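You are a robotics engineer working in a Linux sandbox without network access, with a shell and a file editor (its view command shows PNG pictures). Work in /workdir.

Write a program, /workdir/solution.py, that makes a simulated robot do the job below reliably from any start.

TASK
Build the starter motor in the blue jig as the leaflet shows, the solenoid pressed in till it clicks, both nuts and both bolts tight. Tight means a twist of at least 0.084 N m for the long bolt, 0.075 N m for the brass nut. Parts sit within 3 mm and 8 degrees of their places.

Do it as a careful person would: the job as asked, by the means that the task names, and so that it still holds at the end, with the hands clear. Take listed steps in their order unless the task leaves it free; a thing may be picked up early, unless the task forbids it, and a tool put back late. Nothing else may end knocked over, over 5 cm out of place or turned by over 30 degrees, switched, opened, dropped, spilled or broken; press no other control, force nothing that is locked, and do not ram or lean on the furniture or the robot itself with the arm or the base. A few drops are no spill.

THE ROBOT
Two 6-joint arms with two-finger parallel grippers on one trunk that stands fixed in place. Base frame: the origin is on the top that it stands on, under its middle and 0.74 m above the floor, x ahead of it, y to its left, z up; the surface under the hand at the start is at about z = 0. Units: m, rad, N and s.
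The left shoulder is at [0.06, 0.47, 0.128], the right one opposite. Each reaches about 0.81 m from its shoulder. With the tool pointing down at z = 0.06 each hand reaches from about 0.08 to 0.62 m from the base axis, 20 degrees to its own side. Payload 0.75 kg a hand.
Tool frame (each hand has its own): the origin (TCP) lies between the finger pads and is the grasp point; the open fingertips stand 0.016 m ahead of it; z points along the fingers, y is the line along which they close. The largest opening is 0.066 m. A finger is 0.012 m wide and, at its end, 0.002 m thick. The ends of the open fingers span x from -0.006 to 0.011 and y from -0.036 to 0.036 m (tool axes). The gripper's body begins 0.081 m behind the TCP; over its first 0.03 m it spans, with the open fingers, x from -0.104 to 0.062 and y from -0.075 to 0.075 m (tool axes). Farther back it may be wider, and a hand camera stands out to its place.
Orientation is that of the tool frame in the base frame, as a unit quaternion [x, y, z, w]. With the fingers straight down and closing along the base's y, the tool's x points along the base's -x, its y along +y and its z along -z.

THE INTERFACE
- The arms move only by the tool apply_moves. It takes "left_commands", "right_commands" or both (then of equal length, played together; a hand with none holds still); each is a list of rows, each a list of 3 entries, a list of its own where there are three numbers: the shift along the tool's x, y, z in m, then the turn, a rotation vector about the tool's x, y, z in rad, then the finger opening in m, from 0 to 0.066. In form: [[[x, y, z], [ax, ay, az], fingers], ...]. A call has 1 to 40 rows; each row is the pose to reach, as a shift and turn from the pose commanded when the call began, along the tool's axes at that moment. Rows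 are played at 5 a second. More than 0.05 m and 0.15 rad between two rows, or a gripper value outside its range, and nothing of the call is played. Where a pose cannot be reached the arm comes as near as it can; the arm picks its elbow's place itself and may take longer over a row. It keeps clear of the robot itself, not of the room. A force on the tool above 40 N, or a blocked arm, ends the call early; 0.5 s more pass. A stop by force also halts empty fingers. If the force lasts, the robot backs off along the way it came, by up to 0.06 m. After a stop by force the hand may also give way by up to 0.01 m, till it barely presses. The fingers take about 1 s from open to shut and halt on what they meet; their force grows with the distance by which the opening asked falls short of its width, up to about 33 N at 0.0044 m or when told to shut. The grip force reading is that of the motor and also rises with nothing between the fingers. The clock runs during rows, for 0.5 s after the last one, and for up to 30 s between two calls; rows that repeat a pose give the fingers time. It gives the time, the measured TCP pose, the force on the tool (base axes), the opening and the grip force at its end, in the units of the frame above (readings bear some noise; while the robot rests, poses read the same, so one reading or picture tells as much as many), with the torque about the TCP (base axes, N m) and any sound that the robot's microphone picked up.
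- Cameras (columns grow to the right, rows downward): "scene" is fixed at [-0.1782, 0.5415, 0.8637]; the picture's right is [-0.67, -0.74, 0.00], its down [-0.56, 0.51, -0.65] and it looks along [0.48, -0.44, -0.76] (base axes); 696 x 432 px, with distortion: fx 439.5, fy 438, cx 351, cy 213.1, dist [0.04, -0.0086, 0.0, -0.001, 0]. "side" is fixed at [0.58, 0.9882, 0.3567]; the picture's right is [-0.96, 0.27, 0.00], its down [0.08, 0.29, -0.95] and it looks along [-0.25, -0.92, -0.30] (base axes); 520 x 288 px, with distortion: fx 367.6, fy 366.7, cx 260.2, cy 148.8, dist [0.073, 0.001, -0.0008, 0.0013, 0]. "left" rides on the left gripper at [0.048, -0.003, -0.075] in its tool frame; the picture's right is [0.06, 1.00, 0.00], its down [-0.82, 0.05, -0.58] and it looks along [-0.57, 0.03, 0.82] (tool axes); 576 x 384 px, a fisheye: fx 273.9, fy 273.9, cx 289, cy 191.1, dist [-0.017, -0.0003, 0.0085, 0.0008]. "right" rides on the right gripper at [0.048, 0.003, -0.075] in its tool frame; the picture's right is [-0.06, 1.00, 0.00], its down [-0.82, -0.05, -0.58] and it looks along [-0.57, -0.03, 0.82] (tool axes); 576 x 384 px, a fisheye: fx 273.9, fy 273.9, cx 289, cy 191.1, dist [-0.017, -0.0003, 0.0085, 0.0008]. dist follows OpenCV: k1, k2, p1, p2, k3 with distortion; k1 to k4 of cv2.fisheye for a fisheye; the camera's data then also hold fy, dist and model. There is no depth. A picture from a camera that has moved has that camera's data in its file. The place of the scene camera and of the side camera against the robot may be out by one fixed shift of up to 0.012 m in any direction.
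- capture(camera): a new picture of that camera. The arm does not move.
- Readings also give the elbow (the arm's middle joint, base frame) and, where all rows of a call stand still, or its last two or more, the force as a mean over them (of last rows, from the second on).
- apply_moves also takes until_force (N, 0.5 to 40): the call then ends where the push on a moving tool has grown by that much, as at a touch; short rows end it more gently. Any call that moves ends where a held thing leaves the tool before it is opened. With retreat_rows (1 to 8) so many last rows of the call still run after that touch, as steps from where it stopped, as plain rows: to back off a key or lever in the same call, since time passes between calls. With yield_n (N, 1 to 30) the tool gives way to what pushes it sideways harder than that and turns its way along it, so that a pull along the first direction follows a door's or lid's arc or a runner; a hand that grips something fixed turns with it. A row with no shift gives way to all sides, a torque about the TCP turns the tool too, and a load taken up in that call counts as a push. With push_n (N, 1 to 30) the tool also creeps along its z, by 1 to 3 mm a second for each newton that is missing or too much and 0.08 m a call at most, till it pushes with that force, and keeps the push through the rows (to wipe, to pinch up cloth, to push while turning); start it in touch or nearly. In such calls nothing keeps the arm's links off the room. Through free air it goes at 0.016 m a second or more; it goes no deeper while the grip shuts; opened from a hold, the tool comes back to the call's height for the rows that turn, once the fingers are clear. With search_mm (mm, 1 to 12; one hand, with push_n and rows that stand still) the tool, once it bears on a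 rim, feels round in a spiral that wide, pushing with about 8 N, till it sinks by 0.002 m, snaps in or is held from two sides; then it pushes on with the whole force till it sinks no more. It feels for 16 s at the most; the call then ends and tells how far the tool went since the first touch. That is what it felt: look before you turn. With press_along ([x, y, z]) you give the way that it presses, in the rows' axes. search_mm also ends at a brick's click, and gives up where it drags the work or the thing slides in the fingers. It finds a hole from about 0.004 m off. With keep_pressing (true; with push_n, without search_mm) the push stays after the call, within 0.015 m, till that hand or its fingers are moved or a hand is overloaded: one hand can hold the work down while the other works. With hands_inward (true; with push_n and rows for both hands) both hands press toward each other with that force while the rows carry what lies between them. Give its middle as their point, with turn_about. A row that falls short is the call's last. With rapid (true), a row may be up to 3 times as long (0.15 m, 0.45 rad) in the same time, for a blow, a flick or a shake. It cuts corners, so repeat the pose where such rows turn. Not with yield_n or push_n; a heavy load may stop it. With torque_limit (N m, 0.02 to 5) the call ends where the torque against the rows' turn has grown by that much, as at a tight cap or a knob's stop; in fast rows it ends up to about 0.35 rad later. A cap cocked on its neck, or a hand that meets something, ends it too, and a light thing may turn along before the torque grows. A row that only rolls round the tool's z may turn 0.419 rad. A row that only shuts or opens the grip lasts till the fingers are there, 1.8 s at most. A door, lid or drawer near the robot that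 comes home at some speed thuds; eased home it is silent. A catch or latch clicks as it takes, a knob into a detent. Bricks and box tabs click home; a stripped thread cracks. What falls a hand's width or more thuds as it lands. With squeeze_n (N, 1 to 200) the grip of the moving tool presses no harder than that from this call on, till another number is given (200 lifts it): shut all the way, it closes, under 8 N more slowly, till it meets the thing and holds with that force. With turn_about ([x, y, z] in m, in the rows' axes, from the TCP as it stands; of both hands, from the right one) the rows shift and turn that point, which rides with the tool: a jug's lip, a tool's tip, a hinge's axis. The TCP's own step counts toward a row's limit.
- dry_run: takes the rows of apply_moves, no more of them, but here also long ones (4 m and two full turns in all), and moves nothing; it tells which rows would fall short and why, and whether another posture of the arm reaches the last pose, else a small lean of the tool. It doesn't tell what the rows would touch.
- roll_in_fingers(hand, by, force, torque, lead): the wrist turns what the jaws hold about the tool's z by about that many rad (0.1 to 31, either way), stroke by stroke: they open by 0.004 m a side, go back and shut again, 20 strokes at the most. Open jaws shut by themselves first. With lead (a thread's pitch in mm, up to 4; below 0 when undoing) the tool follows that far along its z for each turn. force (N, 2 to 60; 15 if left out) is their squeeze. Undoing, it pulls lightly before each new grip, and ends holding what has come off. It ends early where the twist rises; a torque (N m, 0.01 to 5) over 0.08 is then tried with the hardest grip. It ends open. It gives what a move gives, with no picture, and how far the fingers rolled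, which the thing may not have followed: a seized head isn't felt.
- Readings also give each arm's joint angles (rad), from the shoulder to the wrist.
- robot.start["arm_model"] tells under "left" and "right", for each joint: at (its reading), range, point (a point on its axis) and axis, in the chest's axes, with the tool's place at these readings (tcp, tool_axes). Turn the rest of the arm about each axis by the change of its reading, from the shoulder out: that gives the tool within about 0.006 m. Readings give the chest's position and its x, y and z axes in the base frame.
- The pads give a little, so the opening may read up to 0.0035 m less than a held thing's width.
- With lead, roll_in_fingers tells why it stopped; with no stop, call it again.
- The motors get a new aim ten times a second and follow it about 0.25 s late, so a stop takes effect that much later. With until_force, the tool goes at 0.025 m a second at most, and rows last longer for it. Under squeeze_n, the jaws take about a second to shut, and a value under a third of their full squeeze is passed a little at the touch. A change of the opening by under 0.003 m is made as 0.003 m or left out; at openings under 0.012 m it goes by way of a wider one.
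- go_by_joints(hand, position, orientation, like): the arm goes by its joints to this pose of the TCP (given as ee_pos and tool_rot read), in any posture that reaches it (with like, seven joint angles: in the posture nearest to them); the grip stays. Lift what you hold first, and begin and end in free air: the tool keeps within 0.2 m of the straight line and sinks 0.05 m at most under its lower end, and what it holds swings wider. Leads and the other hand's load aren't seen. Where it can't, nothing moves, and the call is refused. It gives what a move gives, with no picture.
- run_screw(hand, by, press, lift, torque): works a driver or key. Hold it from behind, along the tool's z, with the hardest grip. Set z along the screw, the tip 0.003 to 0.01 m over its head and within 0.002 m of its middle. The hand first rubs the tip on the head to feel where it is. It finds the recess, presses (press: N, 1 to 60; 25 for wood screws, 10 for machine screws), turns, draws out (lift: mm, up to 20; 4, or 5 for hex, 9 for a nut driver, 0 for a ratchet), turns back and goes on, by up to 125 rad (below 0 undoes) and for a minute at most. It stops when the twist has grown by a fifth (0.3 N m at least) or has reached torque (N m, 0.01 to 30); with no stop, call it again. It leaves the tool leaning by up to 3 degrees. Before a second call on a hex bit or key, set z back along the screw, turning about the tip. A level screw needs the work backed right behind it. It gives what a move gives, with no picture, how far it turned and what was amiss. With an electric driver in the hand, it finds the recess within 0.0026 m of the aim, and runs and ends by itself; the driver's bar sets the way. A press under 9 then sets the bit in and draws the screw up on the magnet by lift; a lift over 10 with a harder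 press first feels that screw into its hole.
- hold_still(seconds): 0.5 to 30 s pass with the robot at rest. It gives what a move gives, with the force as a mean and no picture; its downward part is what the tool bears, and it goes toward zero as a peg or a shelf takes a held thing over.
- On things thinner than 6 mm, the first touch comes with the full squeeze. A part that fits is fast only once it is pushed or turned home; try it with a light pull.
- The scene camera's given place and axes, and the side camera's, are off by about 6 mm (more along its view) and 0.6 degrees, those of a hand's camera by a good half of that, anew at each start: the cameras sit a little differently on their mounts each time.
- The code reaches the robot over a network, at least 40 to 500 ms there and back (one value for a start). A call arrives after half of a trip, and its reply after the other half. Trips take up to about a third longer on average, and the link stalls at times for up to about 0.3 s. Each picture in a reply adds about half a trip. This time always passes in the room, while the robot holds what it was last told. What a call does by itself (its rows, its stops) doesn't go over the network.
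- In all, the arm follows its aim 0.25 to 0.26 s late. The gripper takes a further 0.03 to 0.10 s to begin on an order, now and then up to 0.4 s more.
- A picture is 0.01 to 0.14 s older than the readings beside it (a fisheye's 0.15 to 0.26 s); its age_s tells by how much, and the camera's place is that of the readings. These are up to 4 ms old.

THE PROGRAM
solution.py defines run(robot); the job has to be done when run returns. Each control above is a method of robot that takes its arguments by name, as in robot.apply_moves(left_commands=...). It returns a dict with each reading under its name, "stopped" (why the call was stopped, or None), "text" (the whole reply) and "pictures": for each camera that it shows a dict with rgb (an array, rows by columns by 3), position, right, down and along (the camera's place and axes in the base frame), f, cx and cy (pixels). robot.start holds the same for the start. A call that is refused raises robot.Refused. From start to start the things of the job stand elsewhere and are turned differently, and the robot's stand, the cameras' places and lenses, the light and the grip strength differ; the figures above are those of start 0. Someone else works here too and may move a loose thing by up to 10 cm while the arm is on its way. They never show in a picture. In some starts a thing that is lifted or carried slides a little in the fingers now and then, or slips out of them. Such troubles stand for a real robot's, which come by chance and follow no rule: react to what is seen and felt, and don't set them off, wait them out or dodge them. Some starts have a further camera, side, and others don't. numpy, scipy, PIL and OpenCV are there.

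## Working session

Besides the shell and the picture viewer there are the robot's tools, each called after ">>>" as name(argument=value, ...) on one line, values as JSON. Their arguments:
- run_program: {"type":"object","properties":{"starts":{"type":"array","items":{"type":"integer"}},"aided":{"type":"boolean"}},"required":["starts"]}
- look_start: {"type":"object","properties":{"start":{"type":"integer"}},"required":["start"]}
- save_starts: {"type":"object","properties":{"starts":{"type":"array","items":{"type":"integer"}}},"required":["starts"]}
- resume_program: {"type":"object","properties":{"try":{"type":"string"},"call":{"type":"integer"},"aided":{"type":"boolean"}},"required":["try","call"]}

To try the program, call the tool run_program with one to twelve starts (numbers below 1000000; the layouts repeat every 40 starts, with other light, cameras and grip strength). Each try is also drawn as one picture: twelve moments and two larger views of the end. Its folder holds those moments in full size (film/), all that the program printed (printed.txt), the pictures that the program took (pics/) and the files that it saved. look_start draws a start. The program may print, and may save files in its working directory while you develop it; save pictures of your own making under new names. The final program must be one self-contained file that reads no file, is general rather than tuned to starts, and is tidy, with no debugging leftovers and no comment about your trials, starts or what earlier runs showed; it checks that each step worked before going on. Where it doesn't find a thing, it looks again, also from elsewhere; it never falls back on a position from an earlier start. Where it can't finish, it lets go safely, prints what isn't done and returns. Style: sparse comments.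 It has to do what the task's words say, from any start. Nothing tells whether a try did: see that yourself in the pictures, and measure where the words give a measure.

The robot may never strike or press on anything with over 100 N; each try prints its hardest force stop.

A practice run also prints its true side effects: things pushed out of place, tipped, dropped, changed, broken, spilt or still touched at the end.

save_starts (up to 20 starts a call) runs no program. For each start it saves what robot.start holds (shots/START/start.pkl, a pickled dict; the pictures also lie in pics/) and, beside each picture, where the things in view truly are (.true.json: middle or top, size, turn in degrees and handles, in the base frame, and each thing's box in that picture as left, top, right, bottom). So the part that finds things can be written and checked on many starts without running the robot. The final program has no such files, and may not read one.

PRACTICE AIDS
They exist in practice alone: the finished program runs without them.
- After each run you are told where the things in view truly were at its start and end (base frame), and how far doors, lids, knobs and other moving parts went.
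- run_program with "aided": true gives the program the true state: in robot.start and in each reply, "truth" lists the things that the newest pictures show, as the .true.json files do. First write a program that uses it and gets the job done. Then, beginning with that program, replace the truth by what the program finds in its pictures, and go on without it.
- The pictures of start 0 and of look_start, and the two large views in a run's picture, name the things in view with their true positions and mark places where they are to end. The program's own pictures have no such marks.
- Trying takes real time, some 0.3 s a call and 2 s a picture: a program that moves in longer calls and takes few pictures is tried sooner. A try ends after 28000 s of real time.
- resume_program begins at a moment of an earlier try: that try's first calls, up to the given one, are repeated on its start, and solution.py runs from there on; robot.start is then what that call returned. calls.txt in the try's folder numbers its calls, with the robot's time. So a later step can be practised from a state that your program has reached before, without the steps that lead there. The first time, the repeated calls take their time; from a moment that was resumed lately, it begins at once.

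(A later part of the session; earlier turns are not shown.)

View /workdir/tmp/o.png

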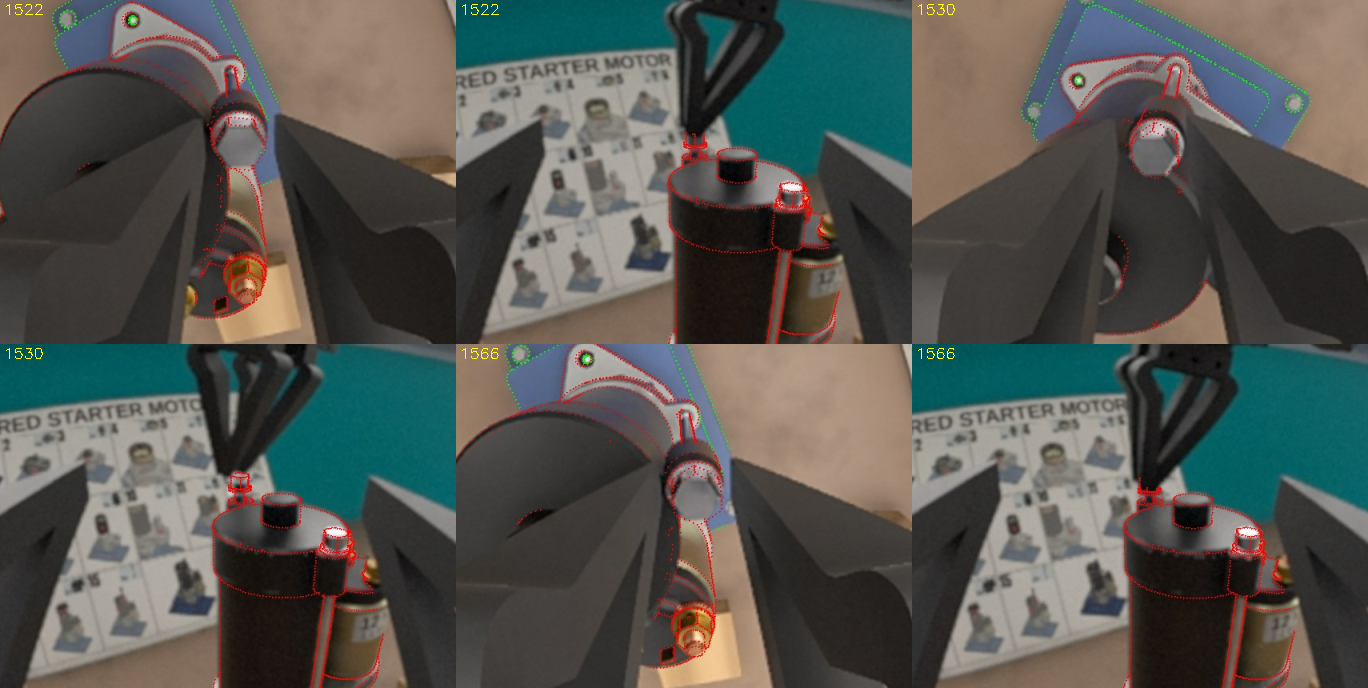

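```bash
cd /workdir; wc -l src/*; cat src/e_arm.py
```

```text
   109 src/a_geom.py
   205 src/b_solid.py
   163 src/c_models.py
   241 src/d_vision.py
   269 src/e_arm.py
   233 src/f_room.py
   152 src/g_look.py
   247 src/h_plan.py
   299 src/i_skills.py
   140 src/j_screws.py
   298 src/k_find.py
   122 src/k_survey.py
   157 src/l_job.py
  2635 total


# ---------------------------------------------------------------- arms

ELBOW, FOREARM, HAND = np.array([0.0596, 0, 0.3]), 0.3, 0.1997
JOINT_AXES = (2, 1, 1, 2, 1, 2)
JOINT_LOW = np.array([-2.9, -1.5, 0.45, -2.3, 0.25, -2.98])
JOINT_HIGH = np.array([2.9, 1.18, 2.9, 2.3, 2.14, 2.98])
STIFFNESS = np.array([43, 200, 210, 10, 37, 10.0])
PLAY = np.array([1.8, 9, 5.8, 2, 3.6, 1.5]) * MM
DOWN = np.diag([-1.0, 1, -1, 1])
OPEN = 0.066


class Trouble(Exception):
    """A step didn't go as planned."""


def spin(axis, angles):
    T = np.tile(np.eye(4), np.shape(angles) + (1, 1))
    a, b = (axis + 1) % 3, (axis + 2) % 3
    T[..., a, a] = T[..., b, b] = np.cos(angles)
    T[..., b, a] = np.sin(angles)
    T[..., a, b] = -T[..., b, a]
    return T


def links(base, q):
    """The frame after each joint; the last is the tool's."""
    frames, T = [], base
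    for j, axis in enumerate(JOINT_AXES):
        T = T @ pose({2: ELBOW, 3: FOREARM * EZ, 5: HAND * EZ}.get(j, 0)) @ spin(axis, q[..., j])
        frames.append(T)
    return frames


def joints_for(T):
    """Joint angles for tool poses in the shoulder's frame; a pose out of reach gives a straight elbow."""
    x, y, z = np.moveaxis(T[..., :3, 3] - HAND * T[..., :3, 2], -1, 0)
    upper, bend, span = norm(ELBOW), np.arctan2(ELBOW[0], ELBOW[2]), np.sqrt(x * x + y * y + z * z)
    a = np.arccos(np.clip((upper ** 2 + span ** 2 - FOREARM ** 2) / (2 * upper * span), -1, 1))
    b = np.arccos(np.clip((span ** 2 - upper ** 2 - FOREARM ** 2) / (2 * upper * FOREARM), -1, 1))
    waist, shoulder, elbow = np.arctan2(y, x), np.arctan2(np.hypot(x, y), z) - a - bend, b + bend
    M = spin(1, -shoulder - elbow) @ spin(2, -waist) @ T
    return np.stack([waist, shoulder, elbow, np.arctan2(M[..., 1, 2], M[..., 0, 2]),
                     np.arccos(np.clip(M[..., 2, 2], -1, 1)), np.arctan2(M[..., 2, 1], -M[..., 2, 0])], -1)


def slack(q):
    """How far joint angles are from their nearest limit."""
    return np.minimum(q - JOINT_LOW, JOINT_HIGH - q).min(-1)


def jacobian(frames):
    """Twist of the tool, in its own frame, per turn of each joint."""
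    back = inv(frames[-1])
    return np.array([adjoint(back @ T)[:, 3 + axis] for T, axis in zip(frames, JOINT_AXES)]).T


def steps_between(poses):
    moves = np.linalg.norm(np.diff(poses[:, :3, 3], axis=0), axis=1)
    cosines = (np.einsum('nij,nij->n', poses[1:, :3, :3], poses[:-1, :3, :3]) - 1) / 2
    return moves, np.arccos(np.clip(cosines, -1, 1))


class Arm:
    """One arm. Poses are true ones: the readings, corrected by what the cameras have shown."""

    def __init__(self, robot, name):
        self.robot, self.name, self.side = robot, name, 1 if name == 'left' else -1
        self.shoulder = pose(np.add(robot.start['chest position'], (0.06, 0.47 * self.side, 0)))
        self.base = self.fitted = self.shoulder
        self.zero, self.tip = np.zeros(6), np.eye(4)
        self.read(robot.start)
        self.aim, self.aimed, self.opening = self.reading, self.q, OPEN
        self.mount = inv(self.reading) @ Picture(robot.start['pictures'][name]).given
        self.sag, self.play, self.doubt = np.array([0, -9, -7, 0, -3, 0]) * MM, PLAY.copy(), 3.0
        self.adrift, self.sighted = True, None
        self.held, self.grip, self.width, self.held_gap, self.load = None, None, 0.0, 0.0, 0.0

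    def read(self, reply):
        def get(key):
            return np.array(reply[f'{self.name}_{key}'], float)

        self.reading = pose(get('ee_pos'), Rotation.from_quat(get('tool_rot')).as_matrix())
        q = get('joint angles')[[0, 1, 3, 4, 5, 6]] * np.where(np.array(JOINT_AXES) == 2, -self.side, 1)
        frames = links(self.shoulder, q)
        self.q = q + np.linalg.pinv(jacobian(frames)[:3], 0.05) @ (inv(frames[-1]) @ self.reading)[:3, 3]
        self.gap, self.force, self.torque = float(get('finger_gap')), get('wrist_force'), get('torque')
        self.squeeze = float(get('grip_force'))

    def frames(self, q):
        frames = links(self.base, q + self.zero)
        return frames[:-1] + [frames[-1] @ self.tip]

    @property
    def tool(self):
        return self.frames(self.q)[-1]

    def solve(self, T):
        return joints_for(inv(self.base) @ T @ inv(self.tip)) - self.zero

    def correct(self, tool):
        """Takes this as the tool's true pose, for moves nearby."""
        self.base, self.sighted = tool @ inv(self.tool) @ self.base, self.q

    def forget(self):
        self.base, self.sighted = self.fitted, None

    def hold(self, thing, grip, width, weight):
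        self.held, self.grip, self.width, self.held_gap = thing, grip, width, self.gap
        self.load, self.doubt = weight, self.doubt + 1

    def release(self):
        thing = self.held
        thing.T = self.part
        self.held, self.load = None, 0.0
        return thing

    @property
    def part(self):
        """The pose of the held part."""
        return self.tool @ self.grip

    @property
    def foot(self):
        return self.part[:3, 3]

    def line(self, T, step=0.012):
        """Joint angles along the straight line from the tool to T."""
        start = self.tool
        move = untwist(inv(start) @ T)
        n = int(max(norm(move[:3]) / step, norm(move[3:]) / (step * 8))) + 1
        path = self.solve(np.array([start @ twist(move * (i + 1) / n) for i in range(n)]))
        if slack(path).min() < -0.06 or np.abs(np.diff(np.r_[[self.q], path], axis=0)).max() > 0.6:
            raise Trouble(f"the {self.name} arm can't reach along that line")
        return path

    def give(self, q, force):
        """How far the joints' aims must lead for the tool to exert this force."""
        frames = self.frames(q)
        return jacobian(frames)[:3].T @ (force @ frames[-1][:3, :3]) / STIFFNESS

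    def _paced(self, path, speed):
        """One set of joint angles per row, at this speed, slowing toward the end."""
        path = np.r_[[self.q], path]
        fine = np.concatenate([np.linspace(a, b, int(np.abs(b - a).max() / 0.02) + 1, endpoint=False)
                               for a, b in zip(path, path[1:])] + [path[-1:]])
        moves, turns = steps_between(links(self.shoulder, fine)[-1])
        rows = np.r_[0, np.cumsum(np.max([moves / (0.2 * speed), turns / min(0.135, 3 * speed),
                                          np.abs(np.diff(fine, axis=0)).max(1) / 0.2], 0) + 1e-9)]
        marks = np.linspace(0, rows[-1], int(rows[-1]) + 2)
        if rows[-1] > 0.5:
            marks = np.r_[marks[:-1], marks[-1] - marks[1] * np.array([0.45, 0.12, 0])]
        return np.array([np.interp(marks, rows, column) for column in fine.T]).T

    def follow(self, path, speed=0.2, free=True):
        """Plays a joint path, leading each joint by its friction; in free air, learns from how it ends."""
        points = self._paced(np.array(path), speed)
        ways, way = [], np.zeros(6)
        for i, step in enumerate(np.diff(points, axis=0)):
            ahead = points[min(i + 6, len(points) - 1)] - points[i]
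            way = np.where((np.abs(ahead) > 0.0004) & (ahead * step > 0), np.sign(step), way)
            ways.append(way)
        borne = np.linspace(self.give(points[0], self.load * EZ), self.give(points[-1], self.load * EZ), len(ways))
        idle = np.clip((self.aimed - self.q - self.sag - borne[0]) / self.play, -0.6, 0.6)
        ways = np.array(ways)
        aims = points[1:] + self.sag + borne + self.play * np.where(ways == 0, idle, ways)
        whole = self._send(aims)
        self.doubt += 0.03 + min(1.0, 2 * np.abs(points[-1] - points[0]).max() ** 2)
        if whole and free:
            way = way * (np.abs(points[-1] - points[max(0, len(points) - 7)]) > 0.0004)
            surprise = np.clip(self.aimed - self.q - self.sag - borne[-1] - self.play * way, -0.03, 0.03) * (way != 0)
            gain = self.doubt / (self.doubt + 1)
            self.sag, self.doubt = self.sag + gain * surprise, gain
            far = np.abs(points[-1] - points[0]) > 0.008
            self.play = np.clip(self.play + 0.06 * (1 - gain) * surprise * way * far, 0.6 * PLAY, 1.5 * PLAY)
        return whole

    def _send(self, aims, **limits):
        aims = np.r_[[self.aimed], aims]
        moves, turns = steps_between(links(self.shoulder, aims)[-1])
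        parts = np.maximum(moves / 0.046, turns / 0.14).astype(int) + 1
        aims = np.concatenate([np.linspace(a, b, n + 1)[1:] for a, b, n in zip(aims, aims[1:], parts)])
        for batch in np.array_split(aims, -(-len(aims) // 40)):
            poses = links(self.shoulder, batch)[-1]
            rows = [[xi[:3].tolist(), xi[3:].tolist(), self.opening] for xi in map(untwist, inv(self.aim) @ poses)]
            reply = self.call('apply_moves', **{f'{self.name}_commands': rows}, **limits)
            self.aim, self.aimed = poses[-1], batch[-1]
            if reply['stopped'] or 'short' in reply['text']:
                self.lose_aim()
                return False
        return True

    def call(self, control, **arguments):
        try:
            reply = getattr(self.robot, control)(**arguments)
        except self.robot.Refused as refusal:
            raise Trouble(f'a move was refused: {refusal}') from None
        self.read(reply)
        if self.held and (self.gap < max(self.held_gap - 0.004, 0.0008) or 'left the tool' in reply['text']):
            thing = self.release()
            thing.lost = True
            self.lose_aim()
            raise Trouble(f'the {thing.name} slipped out of the fingers')
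        return reply

    def lose_aim(self, aimed=None):
        """After a stop the motors keep their lead, but their aims are known only roughly."""
        self.aimed = self.q + self.sag + self.give(self.q, self.load * EZ) if aimed is None else aimed
        self.aim, self.adrift, self.doubt = links(self.shoulder, self.aimed)[-1], True, self.doubt + 1

    def find_aim(self):
        """In free air, makes the robot's commanded pose a known one again."""
        if self.adrift:
            self.aimed = np.clip(self.aimed, JOINT_LOW, JOINT_HIGH)
            aim = links(self.shoulder, self.aimed)[-1]
            self.call('go_by_joints', hand=self.name, position=aim[:3, 3].tolist(),
                      orientation=Rotation.from_matrix(aim[:3, :3]).as_quat().tolist(),
                      like=np.insert(self.aimed * np.where(np.array(JOINT_AXES) == 2, -self.side, 1), 2, 0).tolist())
            self.aim, self.adrift = aim, False

    def go(self, T, speed=0.1, within=None, free=True):
        """Moves the tool straight to T, with up to three corrections to come within that distance."""
        whole = self.follow(self.line(T), speed, free)
        for _ in range(3 if within and whole else 0):
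            miss = untwist(inv(self.tool) @ T)
            if norm(miss[:3]) + 0.03 * norm(miss[3:]) > within:
                whole = self.follow(self.line(T), 0.03)
        return whole

    def hover(self, T, within=0.0007):
        """Brings the held part to a pose nearby."""
        for _ in range(4):
            if norm(untwist(inv(T) @ self.part) * [1, 1, 0.5, 0.04, 0.04, 0.02]) > within:
                self.go(T @ inv(self.grip), 0.03)

    def press(self, force, rows=12):
        """Bears straight down with this force until the hand is next moved; tells whether something clicked."""
        still = {f'{self.name}_commands': [[[0, 0, 0], [0, 0, 0], self.opening]] * rows}
        reply = self.call('apply_moves', **still, push_n=force, press_along=(-self.aim[2, :3]).tolist(), keep_pressing=True)
        return 'snap' in reply['text'] or 'click' in reply['text']

    def roll(self, to, step=0.4, **limits):
        """Turns the last joint alone to this angle; tells whether it got there."""
        angle = to - self.aimed[5]
        rows = [[[0, 0, 0], [0, 0, a], self.opening] for a in np.linspace(0, angle, int(abs(angle) / step) + 2)[1:].tolist()]
        if self.call('apply_moves', **{f'{self.name}_commands': rows}, **limits)['stopped']:
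            self.lose_aim(np.r_[self.aimed[:5], self.q[5]])
            return False
        self.aim, self.aimed = self.aim @ rz(angle), np.r_[self.aimed[:5], to]
        return True

    def relax(self, opening, **limits):
        """Moves the fingers while the joints' aims go to where friction holds the arm best."""
        self.opening = min(opening, OPEN)
        self._send((self.q + self.sag)[None], **limits)

    def back_off(self, T):
        """Leaves for T after a call that has shifted the commanded pose by itself."""
        self.go(T, 0.06, free=False)
        self.lose_aim()

    def set_fingers(self, opening, **limits):
        self.opening = min(opening, OPEN)
        self._send(self.aimed[None], **limits)

    def picture(self):
        return Picture(self.robot.capture(camera=self.name)['pictures'][self.name])
```

```bash
cd /workdir; cat src/j_screws.py
```

```text
# ---------------------------------------------------------------- nuts and bolts

class Thread:
    """A screw's pitch, flats and the height for the fingertips (mm), and the twist (N m) to give it."""

    def __init__(self, pitch, flats, hold, deep, twist):
        self.pitch, self.flats, self.hold, self.deep, self.twist = pitch * MM, flats * MM, hold * MM, deep * MM, twist


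THREADS = {'nut': Thread(1.25, 13, 4, 2.8, 0.12), 'bolt': Thread(0.8, 10, 128.5, 127.5, 0.12)}
SIXTH, ENGAGED = np.pi / 3, 0.007


class Screwing:
    """Runs a screw down to its home and tightens it, with strokes of the wrist."""

    def __init__(self, fitter, seat):
        self.fitter, self.room, self.screw, self.seat = fitter, fitter.room, seat.thing, seat
        self.thread = THREADS[seat.name]
        self.height, self.spare = seat.thing.T[2, 3] - self.home[2, 3], self.thread.flats + 0.0065
        self.hold = self.thread.hold
        self.arm, self.slant = self.choose_hand()

    @property
    def home(self):
        return self.seat.at(-ENGAGED)

    def posture(self, arm, slant, back=0.0):
        """Joint angles that put the wrist's axis through the screw's flats."""
        flats = shift(*self.home[:3, 3]) @ shift(z=self.height + self.hold + 0.002)
        return arm.solve(flats @ slant @ shift(z=0.002 - TIP - back - arm.tip[2, 3]) @ arm.tip)

    def choose_hand(self):
        tilts, ways = (a.ravel() for a in np.meshgrid(np.arange(0, 33, 1.5) * DEG, AZIMUTHS * DEG))
        slants, scores = spin(2, ways) @ spin(1, tilts) @ spin(2, -ways) @ DOWN, []
        for arm in self.room.arms:
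            arm.forget()
            q = np.array([self.posture(arm, slants, back) for back in (0, 0.012)]) * [1, 1, 1, 1, 1, 0]
            reach = slack(q).min(0)
            scores.append(np.where(reach > 0.02, 0.5 * np.minimum(reach, 0.15) - tilts, -np.inf))
        side, k = np.unravel_index(np.argmax(scores), (2, len(slants)))
        if not np.isfinite(scores[side][k]):
            raise Trouble(f'neither hand can turn the {self.screw.name}')
        log('driver', side, tilts[k] / DEG, scores[side][k])
        return self.room.arms[side], slants[k]

    def window(self):
        """The longest span of the wrist that starts on two flats and keeps the fingers free and level."""
        arm = self.arm
        q = self.posture(arm, self.slant)
        flat = wrap(q[5] + heading(arm.frames(q)[-1][:3, 1]) - heading(self.screw.T[:3, 1]), SIXTH)
        steps = np.arange(-42, 42)
        steps = steps[np.abs(flat + steps * SIXTH / 12) < 2.9]
        q = np.c_[np.tile(q[:5], (len(steps), 1)), flat + steps * SIXTH / 12]
        free = np.min([self.room.clearance(arm, q, gap, 0.003, [self.screw]) for gap in (self.thread.flats, self.spare)], 0)
        rocking = 0.3 if self.height > 0.0015 else 0.2
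        merit = np.minimum(free / 0.001, (rocking - np.abs(arm.frames(q)[-1][:, 2, 1])) / 0.03)
        spans = [(min(merit[i:j + 1].min(), 1) * 100 + j - i + min(merit[i:j + 1].min(), 2) - abs(q[i, 5] - arm.q[5]) / 10, i, j)
                 for i in np.flatnonzero(steps % 12 == 0) for j in range(i + 5, min(i + 60, len(q) - 1) + 1)]
        _, i, j = max(spans)
        return q[i, 5], q[j, 5]

    def look(self, doubt):
        """Measures how high the screw stands and where the hand is."""
        screw, views = self.screw, [View(self.arm), View(self.room.other(self.arm))]
        start = shift(z=self.height) @ pose(self.home[:3, 3], screw.T[:3, :3])
        guess = Guess(start, (0.0003, 0.0003, doubt), (0.003, 0.003, 0.1))
        sights = self.fitter.study(views, {screw: [guess]}, self.seat.socket)
        log('  look', self.height / MM, tw(inv(self.home) @ guess.T), *[agreement(sights, screw, v) for v in views], dev_screw(screw))
        screw.T, self.height = guess.T, guess.T[2, 3] - self.home[2, 3]

    def centre(self):
        arm = self.arm
        for _ in range(3):
            q = np.r_[self.posture(arm, self.slant)[:5], arm.q[5]]
            miss = (arm.frames(q)[-1] - arm.tool)[:3, 3]
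            log('  centre', miss / MM)
            if norm(miss) < 0.001:
                break
            arm.follow([q], 0.03)

    def tighten(self, last):
        """Turns on with the hardest grip; tells whether the twist stopped that twice running."""
        arm, stops = self.arm, 0
        arm.set_fingers(0, squeeze_n=200)
        while stops < 2 and arm.q[5] < last - 0.1:
            free = arm.roll(min(last, arm.q[5] + 0.35), 0.04, torque_limit=self.thread.twist)
            stops = 0 if free else stops + 1
            log('  tighten', free, arm.q[5] / DEG, arm.gap / MM, arm.torque[2])
        return stops == 2

    def stroke(self):
        """Grips the flats and turns; tells by how much, and whether the screw came tight."""
        arm, screw, thread = self.arm, self.screw, self.thread
        self.hold = thread.deep if self.height < 0.0015 else thread.hold
        first, last = self.window()
        arm.roll(first)
        self.centre()
        arm.relax(0, squeeze_n=10)
        start, tight = arm.q[5], False
        if abs(arm.gap - thread.flats) < 0.002:
            step = 0.15 if self.height < 0.001 + (last - first) * thread.pitch / 6 else 0.4
            tight = not arm.roll(last, step, torque_limit=0.05) and self.tighten(last)
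        turned, held = arm.q[5] - start, abs(arm.gap - thread.flats) < 0.002
        log('stroke', first / DEG, last / DEG, turned / DEG, tight, arm.gap / MM, arm.force, (arm.tool[2, 3] - TIP - self.home[2, 3] - self.height - self.hold) / MM)
        if held:
            self.height -= turned * thread.pitch / (2 * np.pi)
            screw.T = pose(screw.T[:3, 3], rz(heading(arm.tool[:3, 1]) - np.pi / 2)[:3, :3])
        arm.relax(self.spare, squeeze_n=200)
        return turned * held, tight and held

    def run(self, short=None):
        """Tells whether the screw is home and tight, or as far short of that as asked."""
        arm, room, screw = self.arm, self.room, self.screw
        q = np.r_[self.posture(arm, self.slant)[:5], 0]
        self.fitter.watch(arm, apply(screw.T, self.hold * EZ), [arm.q, q], arm.frames(q)[-1][:3, 1])
        arm.set_fingers(self.spare + 0.006)
        room.travel(arm, np.r_[self.posture(arm, self.slant, 0.012)[:5], self.window()[0]])
        self.look(0.002)
        self.centre()
        arm.set_fingers(self.spare)
        rolled, idle, tight = 0, 0, False
        try:
            while idle < 5 and not tight and not (short and self.height < short):
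                if not rolled:
                    before = self.height
                turned, tight = self.stroke()
                rolled += max(turned, 0.01)
                if tight or turned < 0.3 or rolled > 5:
                    self.look(0.0007)
                    idle = 0 if before - self.height > self.thread.pitch * 0.4 else idle + 1
                    rolled = 0
        finally:
            if arm.opening < self.spare:
                arm.relax(self.spare, squeeze_n=200)
            arm.go(arm.tool @ shift(z=-0.025), 0.06)
            screw.T = pose(self.seat.at(self.height - ENGAGED)[:3, 3], screw.T[:3, :3])
        return (tight or short) and abs(self.height) < 0.0025
```

```bash
cd /workdir; cat src/i_skills.py src/l_job.py
```

```text
# ---------------------------------------------------------------- handling parts

class Fitter:
    def __init__(self, room):
        self.room = room

    def study(self, views, subjects=None, socket=None):
        """Fits the hands, the motor's play on the jig, the subjects' guesses and the part that is to be entered."""
        room, subjects, jig = self.room, subjects or {}, self.room.named('jig')[0]
        built = [t for t in room.things if t.seated and t not in subjects]
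        motor = Guess(np.eye(4), (0.0005, 0.0005, 0.0001), (0.001, 0.001, 0.005), jig.middle)
        own = {t: Guess(t.T, (0.0004, 0.0004, 0.0002), (0.004, 0.004, 0.05)) for t in built if t is socket and t.name != 'nose'}
        chains = {t: [motor, own.get(t, t.T)] for t in built if not t.covered} | subjects
        sights = sights_of(room, views, [jig, *chains], chains)
        for view in views:
            hunt([s for s in sights if s.view is view and s.thing not in subjects], view.tool)
        guesses = [*own.values(), *(chain[-1] for chain in subjects.values())]
        for guess in [*own.values(), *(link for chain in subjects.values() for link in chain * len(chain))]:
            hunt(sights, guess)
        fit(sights, [motor, *guesses, *(view.tool for view in views)], (2.5, 2, 1.5, 1, 0.7))
        for t in built:
            t.T = motor.T @ (own[t].T if t in own else t.T)
        log('  study', *[f'{v.arm.name[0]}{tw(v.tool.prior @ inv(v.tool.prior) @ twist(v.tool.moved()))[:3]} {agreement([s for s in sights if s.thing not in subjects], None, v):.2f}' for v in views], 'motor', (apply(motor.T, jig.middle) - jig.middle)[:2] / MM, *[tw(twist(g.moved()))[[0, 1, 5]] for g in own.values()])
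        for view in views:
            if view.q is view.arm.q:
                view.arm.correct(view.tool.T)
        return sights

    def watch(self, arm, target, postures, way, anew=False):
        """Brings the other hand's camera to where it sees the target, looking along this way or against it."""
        room, watcher = self.room, self.room.other(arm)
        q, frames = viewpoints(watcher, target, [0.15, 0.18, 0.21, 0.26], [15, 30, 45, 60], 0.15)
        balls = np.concatenate([room.balls(arm, posture) for posture in postures])
        score = (3 if anew else 1.5) * np.abs(frames[:, :3, 2] @ unit(way * [1, 1, 0])) - np.abs(frames[:, 2, 2] + 0.5)
        score += np.minimum(slack(q) / 0.2, 1) - 8 * np.linalg.norm(frames[:, :3, 3] - target, axis=1)
        score += 0.4 * (not anew) * (np.abs(q - watcher.q).max(1) < 0.25) - 0.1 * np.abs(q - watcher.q).max(1)
        for thing in room.things:
            if thing.seated and not thing.covered:
                eyes, spot = apply(inv(thing.T), frames[:, :3, 3]), apply(inv(thing.T), target)
                score -= 1.5 * thing.shape.hides(spot + 0.008 * unit(eyes - spot), eyes)
        if watcher.opening < OPEN:
            watcher.set_fingers(OPEN)
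        if not room.visit(watcher, q[np.argsort(-score)], balls):
            room.make_way(arm, postures)

    def locate(self, arm, thing, doubt):
        """Fits a loose thing in the hand's camera; tells how far it is from where it was thought to be."""
        view, twirl = View(arm), 0.3 if thing.name in THREADS else 0.04 + 15 * doubt
        guess = Guess(thing.T, (doubt, doubt, 0.001), (0.02, 0.02, twirl), thing.shape.middle)
        sights = sights_of(self.room, [view], [thing], {thing: [guess]})
        hunt(sights, guess)
        fit(sights, [guess, view.tool], (3, 2, 1.5, 1, 0.7))
        log('locate', thing.name, (apply(guess.T, thing.shape.middle) - thing.middle) / MM, tw(guess.T @ inv(thing.T))[3:], 'tool', tw(inv(arm.tool) @ view.tool.T), agreement(sights))
        if agreement(sights) < 0.33:
            thing.lost = True
            raise Trouble(f"the {thing.name} isn't where it was")
        thing.T = guess.T
        arm.correct(view.tool.T)
        return guess.moved()

    def take(self, arm, thing, grasp, width, height, spare):
        room, grasp = self.room, inv(thing.T) @ shift(z=height) @ thing.T @ grasp
        arm.forget()
        before = arm.solve(thing.T @ grasp @ shift(z=-BACK))
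        room.make_way(arm, [before, arm.solve(thing.T @ grasp)])
        arm.set_fingers(width + spare)
        room.travel(arm, before)
        moved = self.locate(arm, thing, 0.005)
        if norm(moved[3:]) > 0.2:
            raise Trouble(f'the {thing.name} is turned otherwise than it seemed')
        arm.go(thing.T @ grasp @ shift(z=-0.028), 0.08, 0.0015)
        self.locate(arm, thing, 0.0015)
        for height in (0, 0.0015, 0.003):
            arm.go(shift(z=height) @ thing.T @ grasp, 0.04, 0.001)
            log('at grasp', tw(inv(thing.T @ grasp) @ arm.tool), arm.force)
            for opening in (width + 0.003, width - 0.001):
                if 0.012 < opening < arm.opening - 0.003:
                    arm.set_fingers(opening)
            arm.set_fingers(0)
            log('gap', arm.gap / MM, width / MM, arm.squeeze, tw(inv(thing.T @ grasp) @ arm.tool))
            if arm.gap < width + 0.004:
                break
            arm.set_fingers(width + spare)
        if abs(arm.gap - width) > 0.004 or arm.gap < 0.0008:
            arm.set_fingers(width + spare)
            arm.go(arm.tool @ shift(z=-BACK), 0.08)
            raise Trouble(f'the fingers missed the {thing.name}')
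        if thing.name in THREADS:
            grasp = rz(-wrap(heading(grasp[:3, 1]) - np.pi / 2, SIXTH)) @ grasp
        above = shift(z=room.lift(thing)) @ arm.tool
        arm.hold(thing, inv(grasp), width, PARTS[thing.name].weight)
        arm.go(above, 0.06)
        self.look_held(arm)

    def fit_grip(self, view, doubt, grip):
        """Fits the held part in the hand's own camera; gives its support there and the grip."""
        thing, swing = view.arm.held, 0.015 + 0.012 * view.arm.load
        guess = Guess(grip, (0.0015 * doubt, 0.0006, 0.0015 * doubt), (0.01, min(swing * doubt, 0.25), 0.03 * doubt), apply(inv(grip), (PAD, 0, 0.01)))
        sights = sights_of(self.room, [view], [thing], {thing: [view.tool, guess]})
        for _ in range(1 + (doubt > 1)):
            hunt(sights, guess)
        fit(sights, [guess], (2.5, 2, 1.5, 1, 0.7))
        return agreement(sights), guess.T

    def follow_slide(self, view):
        """Takes up a new grip where the part has plainly slid in the fingers; gives the best fit near the grip."""
        arm = view.arm
        (near, grip), (far, slid) = (self.fit_grip(view, doubt, arm.grip) for doubt in (1, 4))
        log('held', arm.held.name, tw(inv(arm.grip) @ grip), near, far, tw(inv(arm.grip) @ slid) if far > near + 0.03 else '')
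        if far > near + 0.08:
            arm.grip = grip = slid
        return grip

    def look_held(self, arm):
        arm.grip = self.follow_slide(View(arm))

    def look_over(self, arm, seat, around=False):
        """Fits the held part against the work, from two sides or, if asked or if those don't do, from three."""
        watcher, thing = self.room.other(arm), arm.held
        views = [View(arm), View(watcher)]
        self.follow_slide(views[0])
        while True:
            if around:
                self.watch(arm, arm.foot, [arm.q], np.cross((watcher.tool @ watcher.mount)[:3, 2], EZ), True)
                views.append(View(watcher))
            grip = Guess(arm.grip, 0.001, 0.03, apply(inv(arm.grip), (PAD, 0, 0.01)))
            sights = self.study(views, {thing: [views[0].tool, grip]}, seat.socket)
            log('over', thing.name, tw(inv(arm.grip) @ grip.T), *[agreement(sights, thing, v) for v in views], dev_true(self.room, thing, arm.tool @ grip.T))
            arm.grip = grip.T
            if around or np.linalg.eigvalsh(views[0].tool.spread[:3, :3])[-1] < 0.0015 ** 2:
                return
            around = True

    def lower(self, arm, path, height):
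        """Lowers the held part along a path in light steps, pressing at its end; tells how far above the height it stays."""
        floor, stride = path(height)[2, 3], 0.009
        while True:
            left = arm.foot[2] - floor
            goal = max(0, left - left / np.ceil(max(left, 0.001) / stride))
            arm.go(path(height + goal) @ inv(arm.grip), 0.04, free=False)
            log('  lower', goal / MM, (arm.part - path(height + goal))[:3, 3] / MM, arm.force, arm.gap / MM)
            caught, stride = arm.foot[2] - floor > goal + 0.0035, 0.012
            if caught or goal < 1e-4:
                break
        if height == 0 and not (caught and arm.held.name == 'bolt') and goal < 1e-4:
            arm.go(path(-0.005) @ inv(arm.grip), 0.04, free=False)
            log('  pressed', (arm.part - path(0))[:3, 3] / MM, arm.force, arm.gap / MM)
        return arm.foot[2] - floor

    def line_up(self, arm, seat, height, around=False):
        for _ in range(3):
            self.look_over(arm, seat, around or seat.name == 'bolt')
            miss, around = untwist(inv(seat.at(height)) @ arm.part), False
            log('  gate', miss[:3] / MM, miss[3:] / DEG)
            arm.hover(seat.at(height))
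            if norm(miss[:2]) < 0.0025 and norm(miss[3:5]) < 0.03:
                break

    def feed(self, arm, seat, height):
        """Lowers the part to this height; where it catches, lifts it a little and tries the likeliest other spot."""
        def path(z):
            return pose(aside[:3]) @ seat.at(z) @ turn(aside[3:])

        rng, aside = self.room.rng, np.zeros(6)
        spots = rng.normal(0, 0.0008, (300, 2))
        near = np.exp(-np.linalg.norm(spots[:, None] - spots, axis=-1) ** 2 / 0.0006 ** 2)
        chance, caught = np.ones(len(spots)), np.inf
        for attempt in range(12):
            above = self.lower(arm, path, height)
            if above < (0.0035 if height else seat.slop):
                return
            if above < caught - 0.003:
                chance[:], caught = 1, above
            log('  caught', above / MM, aside[:2] / MM)
            chance *= 1 - 0.7 * np.exp(-np.linalg.norm(spots - aside[:2], axis=1) ** 2 / 0.0007 ** 2)
            clear = height + above + 0.004
            arm.go(path(clear + 0.001) @ inv(arm.grip), 0.03, free=False)
            if attempt % 3 == 0 or seat.name == 'bolt':
                self.line_up(arm, seat, clear, around=attempt > 0)
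            if attempt:
                aside = np.r_[spots[(near @ chance).argmax()], 0, rng.normal(0, 0.005, 3)]
                arm.hover(path(clear))
        raise Trouble(f"the {arm.held.name} doesn't go in")

    def insert(self, arm, seat, height, spare):
        postures = [arm.solve(seat.at(z) @ inv(arm.grip)) for z in (height, seat.gates[0])]
        across, watched = arm.frames(postures[0])[-1][:3, 1], seat.gates[0]
        self.watch(arm, seat.at(watched - 0.004)[:3, 3], [arm.q, *postures], across)
        self.room.travel(arm, arm.solve(seat.at(watched + HOVER) @ inv(arm.grip)))
        self.line_up(arm, seat, watched + HOVER / 2)
        for gate, below in zip(seat.gates, [*seat.gates[1:], height]):
            arm.hover(seat.at(gate), 0.002)
            if gate < watched - 0.05:
                self.watch(arm, seat.at(gate - 0.004)[:3, 3], postures, across)
            self.line_up(arm, seat, gate)
            self.feed(arm, seat, below)
        log('down', tw(inv(seat.at(0)) @ arm.part))
        self.let_go(arm, spare)

    def withdraw(self, arm):
        """Lifts the held part out of whatever it is in."""
        arm.held.T = arm.part
        if (rise := self.room.lift(arm.held)) > LIFT or arm.foot[2] < 0.3:
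            with contextlib.suppress(Trouble):
                arm.go(shift(z=rise) @ arm.tool, 0.05)

    def set_down(self, arm, plan):
        room, thing = self.room, arm.held
        for _ in range(3):
            goal, (height, spare) = plan.goal_on_bench(arm)
            above = arm.solve(shift(z=LIFT) @ goal @ inv(arm.grip))
            room.make_way(arm, [above, arm.solve(goal @ inv(arm.grip))])
            room.travel(arm, above)
            self.look_held(arm)
            if np.isfinite(reachable(arm, goal @ inv(arm.grip), 0.01)):
                break
        arm.go(shift(z=0.012) @ goal @ inv(arm.grip), 0.05, 0.002)
        self.lower(arm, lambda z: shift(z=z) @ goal, height)
        self.let_go(arm, spare)
        thing.T = shift(*(thing.T - goal)[:2, 3]) @ goal
        self.locate(arm, thing, 0.003)
        thing.examined = True

    def let_go(self, arm, spare):
        arm.load = 0.0
        arm.go(arm.tool, 0.03, free=False)
        arm.release()
        arm.set_fingers(arm.width + spare)
        arm.go(arm.tool @ shift(z=-BACK), 0.08)

    def inspect(self, thing, seat):
        """Fits the part where it was put, or askew above that; tells whether it sits in its seat."""
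        views, fits = [View(arm) for arm in self.room.arms], []
        guess = Guess(seat.at(0), (0.0015, 0.0015, 0.004), 0.04, thing.shape.middle)
        sights = self.study(views, {thing: [guess]})
        seen, thing.T = agreement(sights, thing), guess.T
        for height in (0.006, 0.015, 0.03) * (seen < 0.45):
            higher = Thing(thing.name, seat.at(height))
            thing.lost, sights = True, settle(self.room, views, higher, 0.003, 0.2, 0.15)
            fits.append((credit(sights), higher.T))
        better, T = max(fits, key=lambda entry: entry[0], default=(0, None))
        if better > max(seen + 0.12, 0.4):
            seen, thing.T = better, T
        miss = untwist(inv(seat.at(0)) @ thing.T)
        log('inspect', thing.name, tw(twist(miss)), seen, better)
        askew = norm(miss[3:5]) > 0.09 or PARTS[thing.name].keyed and abs(miss[5]) > 0.1
        aside = min(norm(apply(twist(miss), z * EZ)[:2]) for z in (0, thing.shape.high[2]))
        thing.lost, thing.examined = seen < 0.27, True
        thing.seated = not thing.lost and aside < 0.003 and abs(miss[2]) < 0.003 and not askew
        if thing.seated:
            thing.T = seat.at(0) @ twist(miss * [0.5, 0.5, 0.5, 0, 0, 1])
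        return thing.seated

    def look_into(self, thing, seat):
        """Looks from two sides whether a part that got lost over its seat has fallen into it."""
        target = seat.at(0.01)[:3, 3] + thing.shape.middle[2] * EZ
        for arm in self.room.arms:
            view_of(self.room, arm, target, (0.2, 0.25), (45, 60), unit((0, -arm.side, -1.2)))
        last = thing.T
        if not self.inspect(thing, seat) and thing.lost:
            thing.T = last

    def poise(self, arm, spot, turns, costs):
        """Brings the shut fingertips to just above the spot, in the best of these orientations."""
        ends = apply(turns, [(PAD - PAD_HALF, 0, TIP), (PAD + PAD_HALF, 0, TIP)])
        share = 0.5 + 0.5 * np.tanh((ends[:, 0, 2:] - ends[:, 1, 2:]) / 0.001)
        tools = turns.copy()
        tools[:, :3, 3] = spot - ends[:, 0] - share * (ends[:, 1] - ends[:, 0])
        arm.forget()
        score = rate(self.room, arm, tools, np.zeros(len(tools)), 0.02, [(0.004, 0, 0)])[0] - costs
        if not np.isfinite(score.max()):
            raise Trouble(f"the {arm.name} hand can't get to where it has to press")
        tool = tools[score.argmax()]
        self.room.make_way(arm, arm.solve(np.array([tool, tool @ shift(z=-BACK)])))
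        arm.set_fingers(0.03)
        self.room.travel(arm, arm.solve(tool @ shift(z=-BACK)))
        self.study([View(arm)])
        arm.set_fingers(0)
        arm.go(shift(z=0.003) @ tool, 0.05, 0.0012)
        log('poise', score.max(), tw(inv(tool) @ arm.tool))

    def click_in(self, solenoid, nose):
        """One hand holds the nose down by its flange, so that it can't tip while the other presses."""
        left, right = self.room.arms
        slants = [(a, t, r) for a in range(-30, 31, 15) for t in (35, 45, 55) for r in (90, 270)]
        turns = np.array([pose(axes=nose.T[:3, :3]) @ rz(a * DEG) @ ry(-t * DEG) @ rz(r * DEG) @ DOWN for a, t, r in slants])
        self.poise(left, apply(nose.T, (-0.0425, 0, 0.0192)), turns, 0)
        try:
            left.press(12, 10)
            slants = [(a, t, r) for t in (0, 10, 20, 30) for a in range(0, 360 if t else 1, 30) for r in range(0, 360, 90)]
            turns = np.array([pose(axes=nose.T[:3, :3]) @ turn(t * DEG * np.r_[polar(1, a), 0]) @ rz(r * DEG) @ DOWN for a, t, r in slants])
            self.poise(right, apply(solenoid.T, (-0.003, 0, 0.0758)), turns, np.array(slants)[:, 1] / 50)
            clicked = any(right.press(force) for force in (10, 18, 24, 30))
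            right.back_off(shift(z=0.015) @ right.tool @ shift(z=-0.04))
        finally:
            left.back_off(shift(z=0.015) @ left.tool @ shift(z=-0.04))
        return clicked


# ---------------------------------------------------------------- the job

def seats():
    """The leaflet's steps."""
    return [
        Seat('nose', 'jig', (0, 0, 42.9), [19]),
        Seat('pinion', 'nose', (0, 0, -22.8), [97], drop=24),
        Seat('ring', 'nose', (0, 0, 55.6), [17], hides=['pinion']),
        Seat('carrier', 'nose', (0, 0, -1.1), [88, 66], drop=24),
        *[Seat('planet', 'carrier', (*pin, 64.7), [21], drop=9) for pin in PLANET_PINS],
        Seat('bearing', 'nose', (0, 0, 77.6), [9], slop=1.5, hides=['carrier', 'planet']),
        Seat('armature', 'nose', (0, 0, 63.6), [31]),
        Seat('barrel', 'nose', (0, 0, 67.6), [122, 26], hides=['ring', 'bearing']),
        Seat('plunger', 'nose', (*SIDE_BORE, 41.2), [31], drop=12),
        Seat('solenoid', 'nose', (*SIDE_BORE, 62), [31, 11], hides=['plunger']),
        Seat('brushes', 'nose', (0, 0, 157.6), [36, 20]),
        Seat('nut', 'solenoid', (*STUDS[0], 89.8), [14], drop=9),
        Seat('nut', 'solenoid', (*STUDS[1], 87), [16.8], drop=9),
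        Seat('cover', 'nose', (0, 0, 157.4), [33, 15], hides=['armature']),
        *[Seat('bolt', 'nose', (*ear, 63.9), [123, 7], slop=2.8, through='cover') for ear in EARS]]


class Job:
    def __init__(self, robot):
        self.room, self.todo = Room(robot), []
        self.fitter = Fitter(self.room)
        *parts, one, other = seats()
        for seat in parts:
            after = {'solenoid': ['click'], 'nut': ['tighten']}.get(seat.name, [])
            self.todo += [(action, seat) for action in ['place', *after]]
        self.todo += [('place', one), ('place', other), ('snug', other), ('tighten', one), ('tighten', other)]

    def work(self):
        if not self.room.things:
            survey(self.room, ['rack', 'pad', 'stand', *(seat.name for seat in seats())])
        while self.todo:
            action, seat = self.todo[0]
            checkpoint(self, action + ' ' + seat.name)
            getattr(self, action)(seat)
            self.todo.pop(0)

    def loose(self, seat):
        """The part to take next; one that has got lost is looked for first."""
        things = [t for t in self.room.named(seat.name) if not t.seated]
        thing = min(things, key=lambda t: (not t.lost, norm(t.middle - seat.on.middle)))
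        if thing.lost and norm((thing.middle - seat.at(0)[:3, 3])[:2]) < 0.04:
            self.fitter.look_into(thing, seat)
        for way in WAYS_OF_LOOKING:
            if thing.lost:
                search(self.room, thing, way)
        return thing

    def carry(self, thing, seat, failed):
        """Takes a part to its seat or, where it has to be taken anew for that, to a free spot on the bench."""
        fitter = self.fitter
        examine(self.room, thing)
        plan = Plan(self.room, thing, seat)
        arm, k, way, direct = plan.pick(failed)
        failed.append((arm, k))
        fitter.take(arm, thing, plan.part.tools[k], plan.part.widths[k], *way)
        for _ in range(2 * direct):
            arm.forget()
            if way := plan.way_in(arm):
                try:
                    fitter.insert(arm, seat, *way)
                    fitter.inspect(thing, seat)
                    return
                except Trouble as trouble:
                    log('TROUBLE in insert', trouble)
                    if not arm.held:
                        raise
                    fitter.withdraw(arm)
        fitter.set_down(arm, plan)
        failed.clear()

    def empty_hands(self, seat):
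        for arm in self.room.arms:
            if arm.held:
                self.fitter.withdraw(arm)
                self.fitter.set_down(arm, Plan(self.room, arm.held, seat))

    def place(self, seat):
        seat.find_in(self.room)
        failed, reason = [], "it didn't stay there"
        for _ in range(12):
            try:
                self.empty_hands(seat)
                thing = self.loose(seat)
                if thing.lost:
                    reason = "it wasn't found"
                    break
                if not thing.seated:
                    self.carry(thing, seat, failed)
                if thing.seated:
                    seat.thing = thing
                    for other in self.room.things:
                        other.covered |= other.name in seat.hides
                    return
            except Trouble as trouble:
                reason = trouble
                log('TROUBLE', trouble)
                dev_trouble(self)
        raise Trouble(f"the {seat.name} couldn't be put in its place: {reason}")

    def click(self, seat):
        for _ in range(3):
            with contextlib.suppress(Trouble):
                if self.fitter.click_in(seat.thing, seat.on):
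                    seat.thing.T = shift(z=seat.at(-0.0012)[2, 3] - seat.thing.T[2, 3]) @ seat.thing.T
                    return
        raise Trouble("the solenoid didn't click")

    def snug(self, seat):
        """Leaves a bolt just short of home, so that the cover stays level while the other one is tightened."""
        self.tighten(seat, 0.0018)

    def tighten(self, seat, short=None):
        """Runs a screw home; one whose thread hasn't caught is put on anew."""
        for _ in range(4):
            try:
                screwing = Screwing(self.fitter, seat)
                if screwing.run(short):
                    return
                if screwing.height > ENGAGED - 0.001:
                    seat.thing.seated = False
                    self.place(seat)
            except Trouble as trouble:
                log('TROUBLE', trouble)
        raise Trouble(f"a {seat.name} didn't run home")

    def clear_away(self):
        """Sets down what is still held and takes both hands away."""
        for _ in range(2):
            with contextlib.suppress(Trouble):
                if self.todo:
                    self.empty_hands(self.todo[0][1])
        for arm in self.room.arms:
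            with contextlib.suppress(Trouble):
                if arm.held:
                    self.fitter.lower(arm, lambda z, T=arm.part: shift(z=z - T[2, 3]) @ T, 0)
                    self.fitter.let_go(arm, 0.01)
                self.room.rise(arm)
            with contextlib.suppress(Trouble):
                self.room.park(arm)


def run(robot):
    job = Job(robot)
    try:
        job.work()
        print('The starter motor is built.')
    except Trouble as trouble:
        print(f'Stopped: {trouble}. Not done:', ', '.join(f'{action} {seat.name}' for action, seat in job.todo))
    finally:
        job.clear_away()
```

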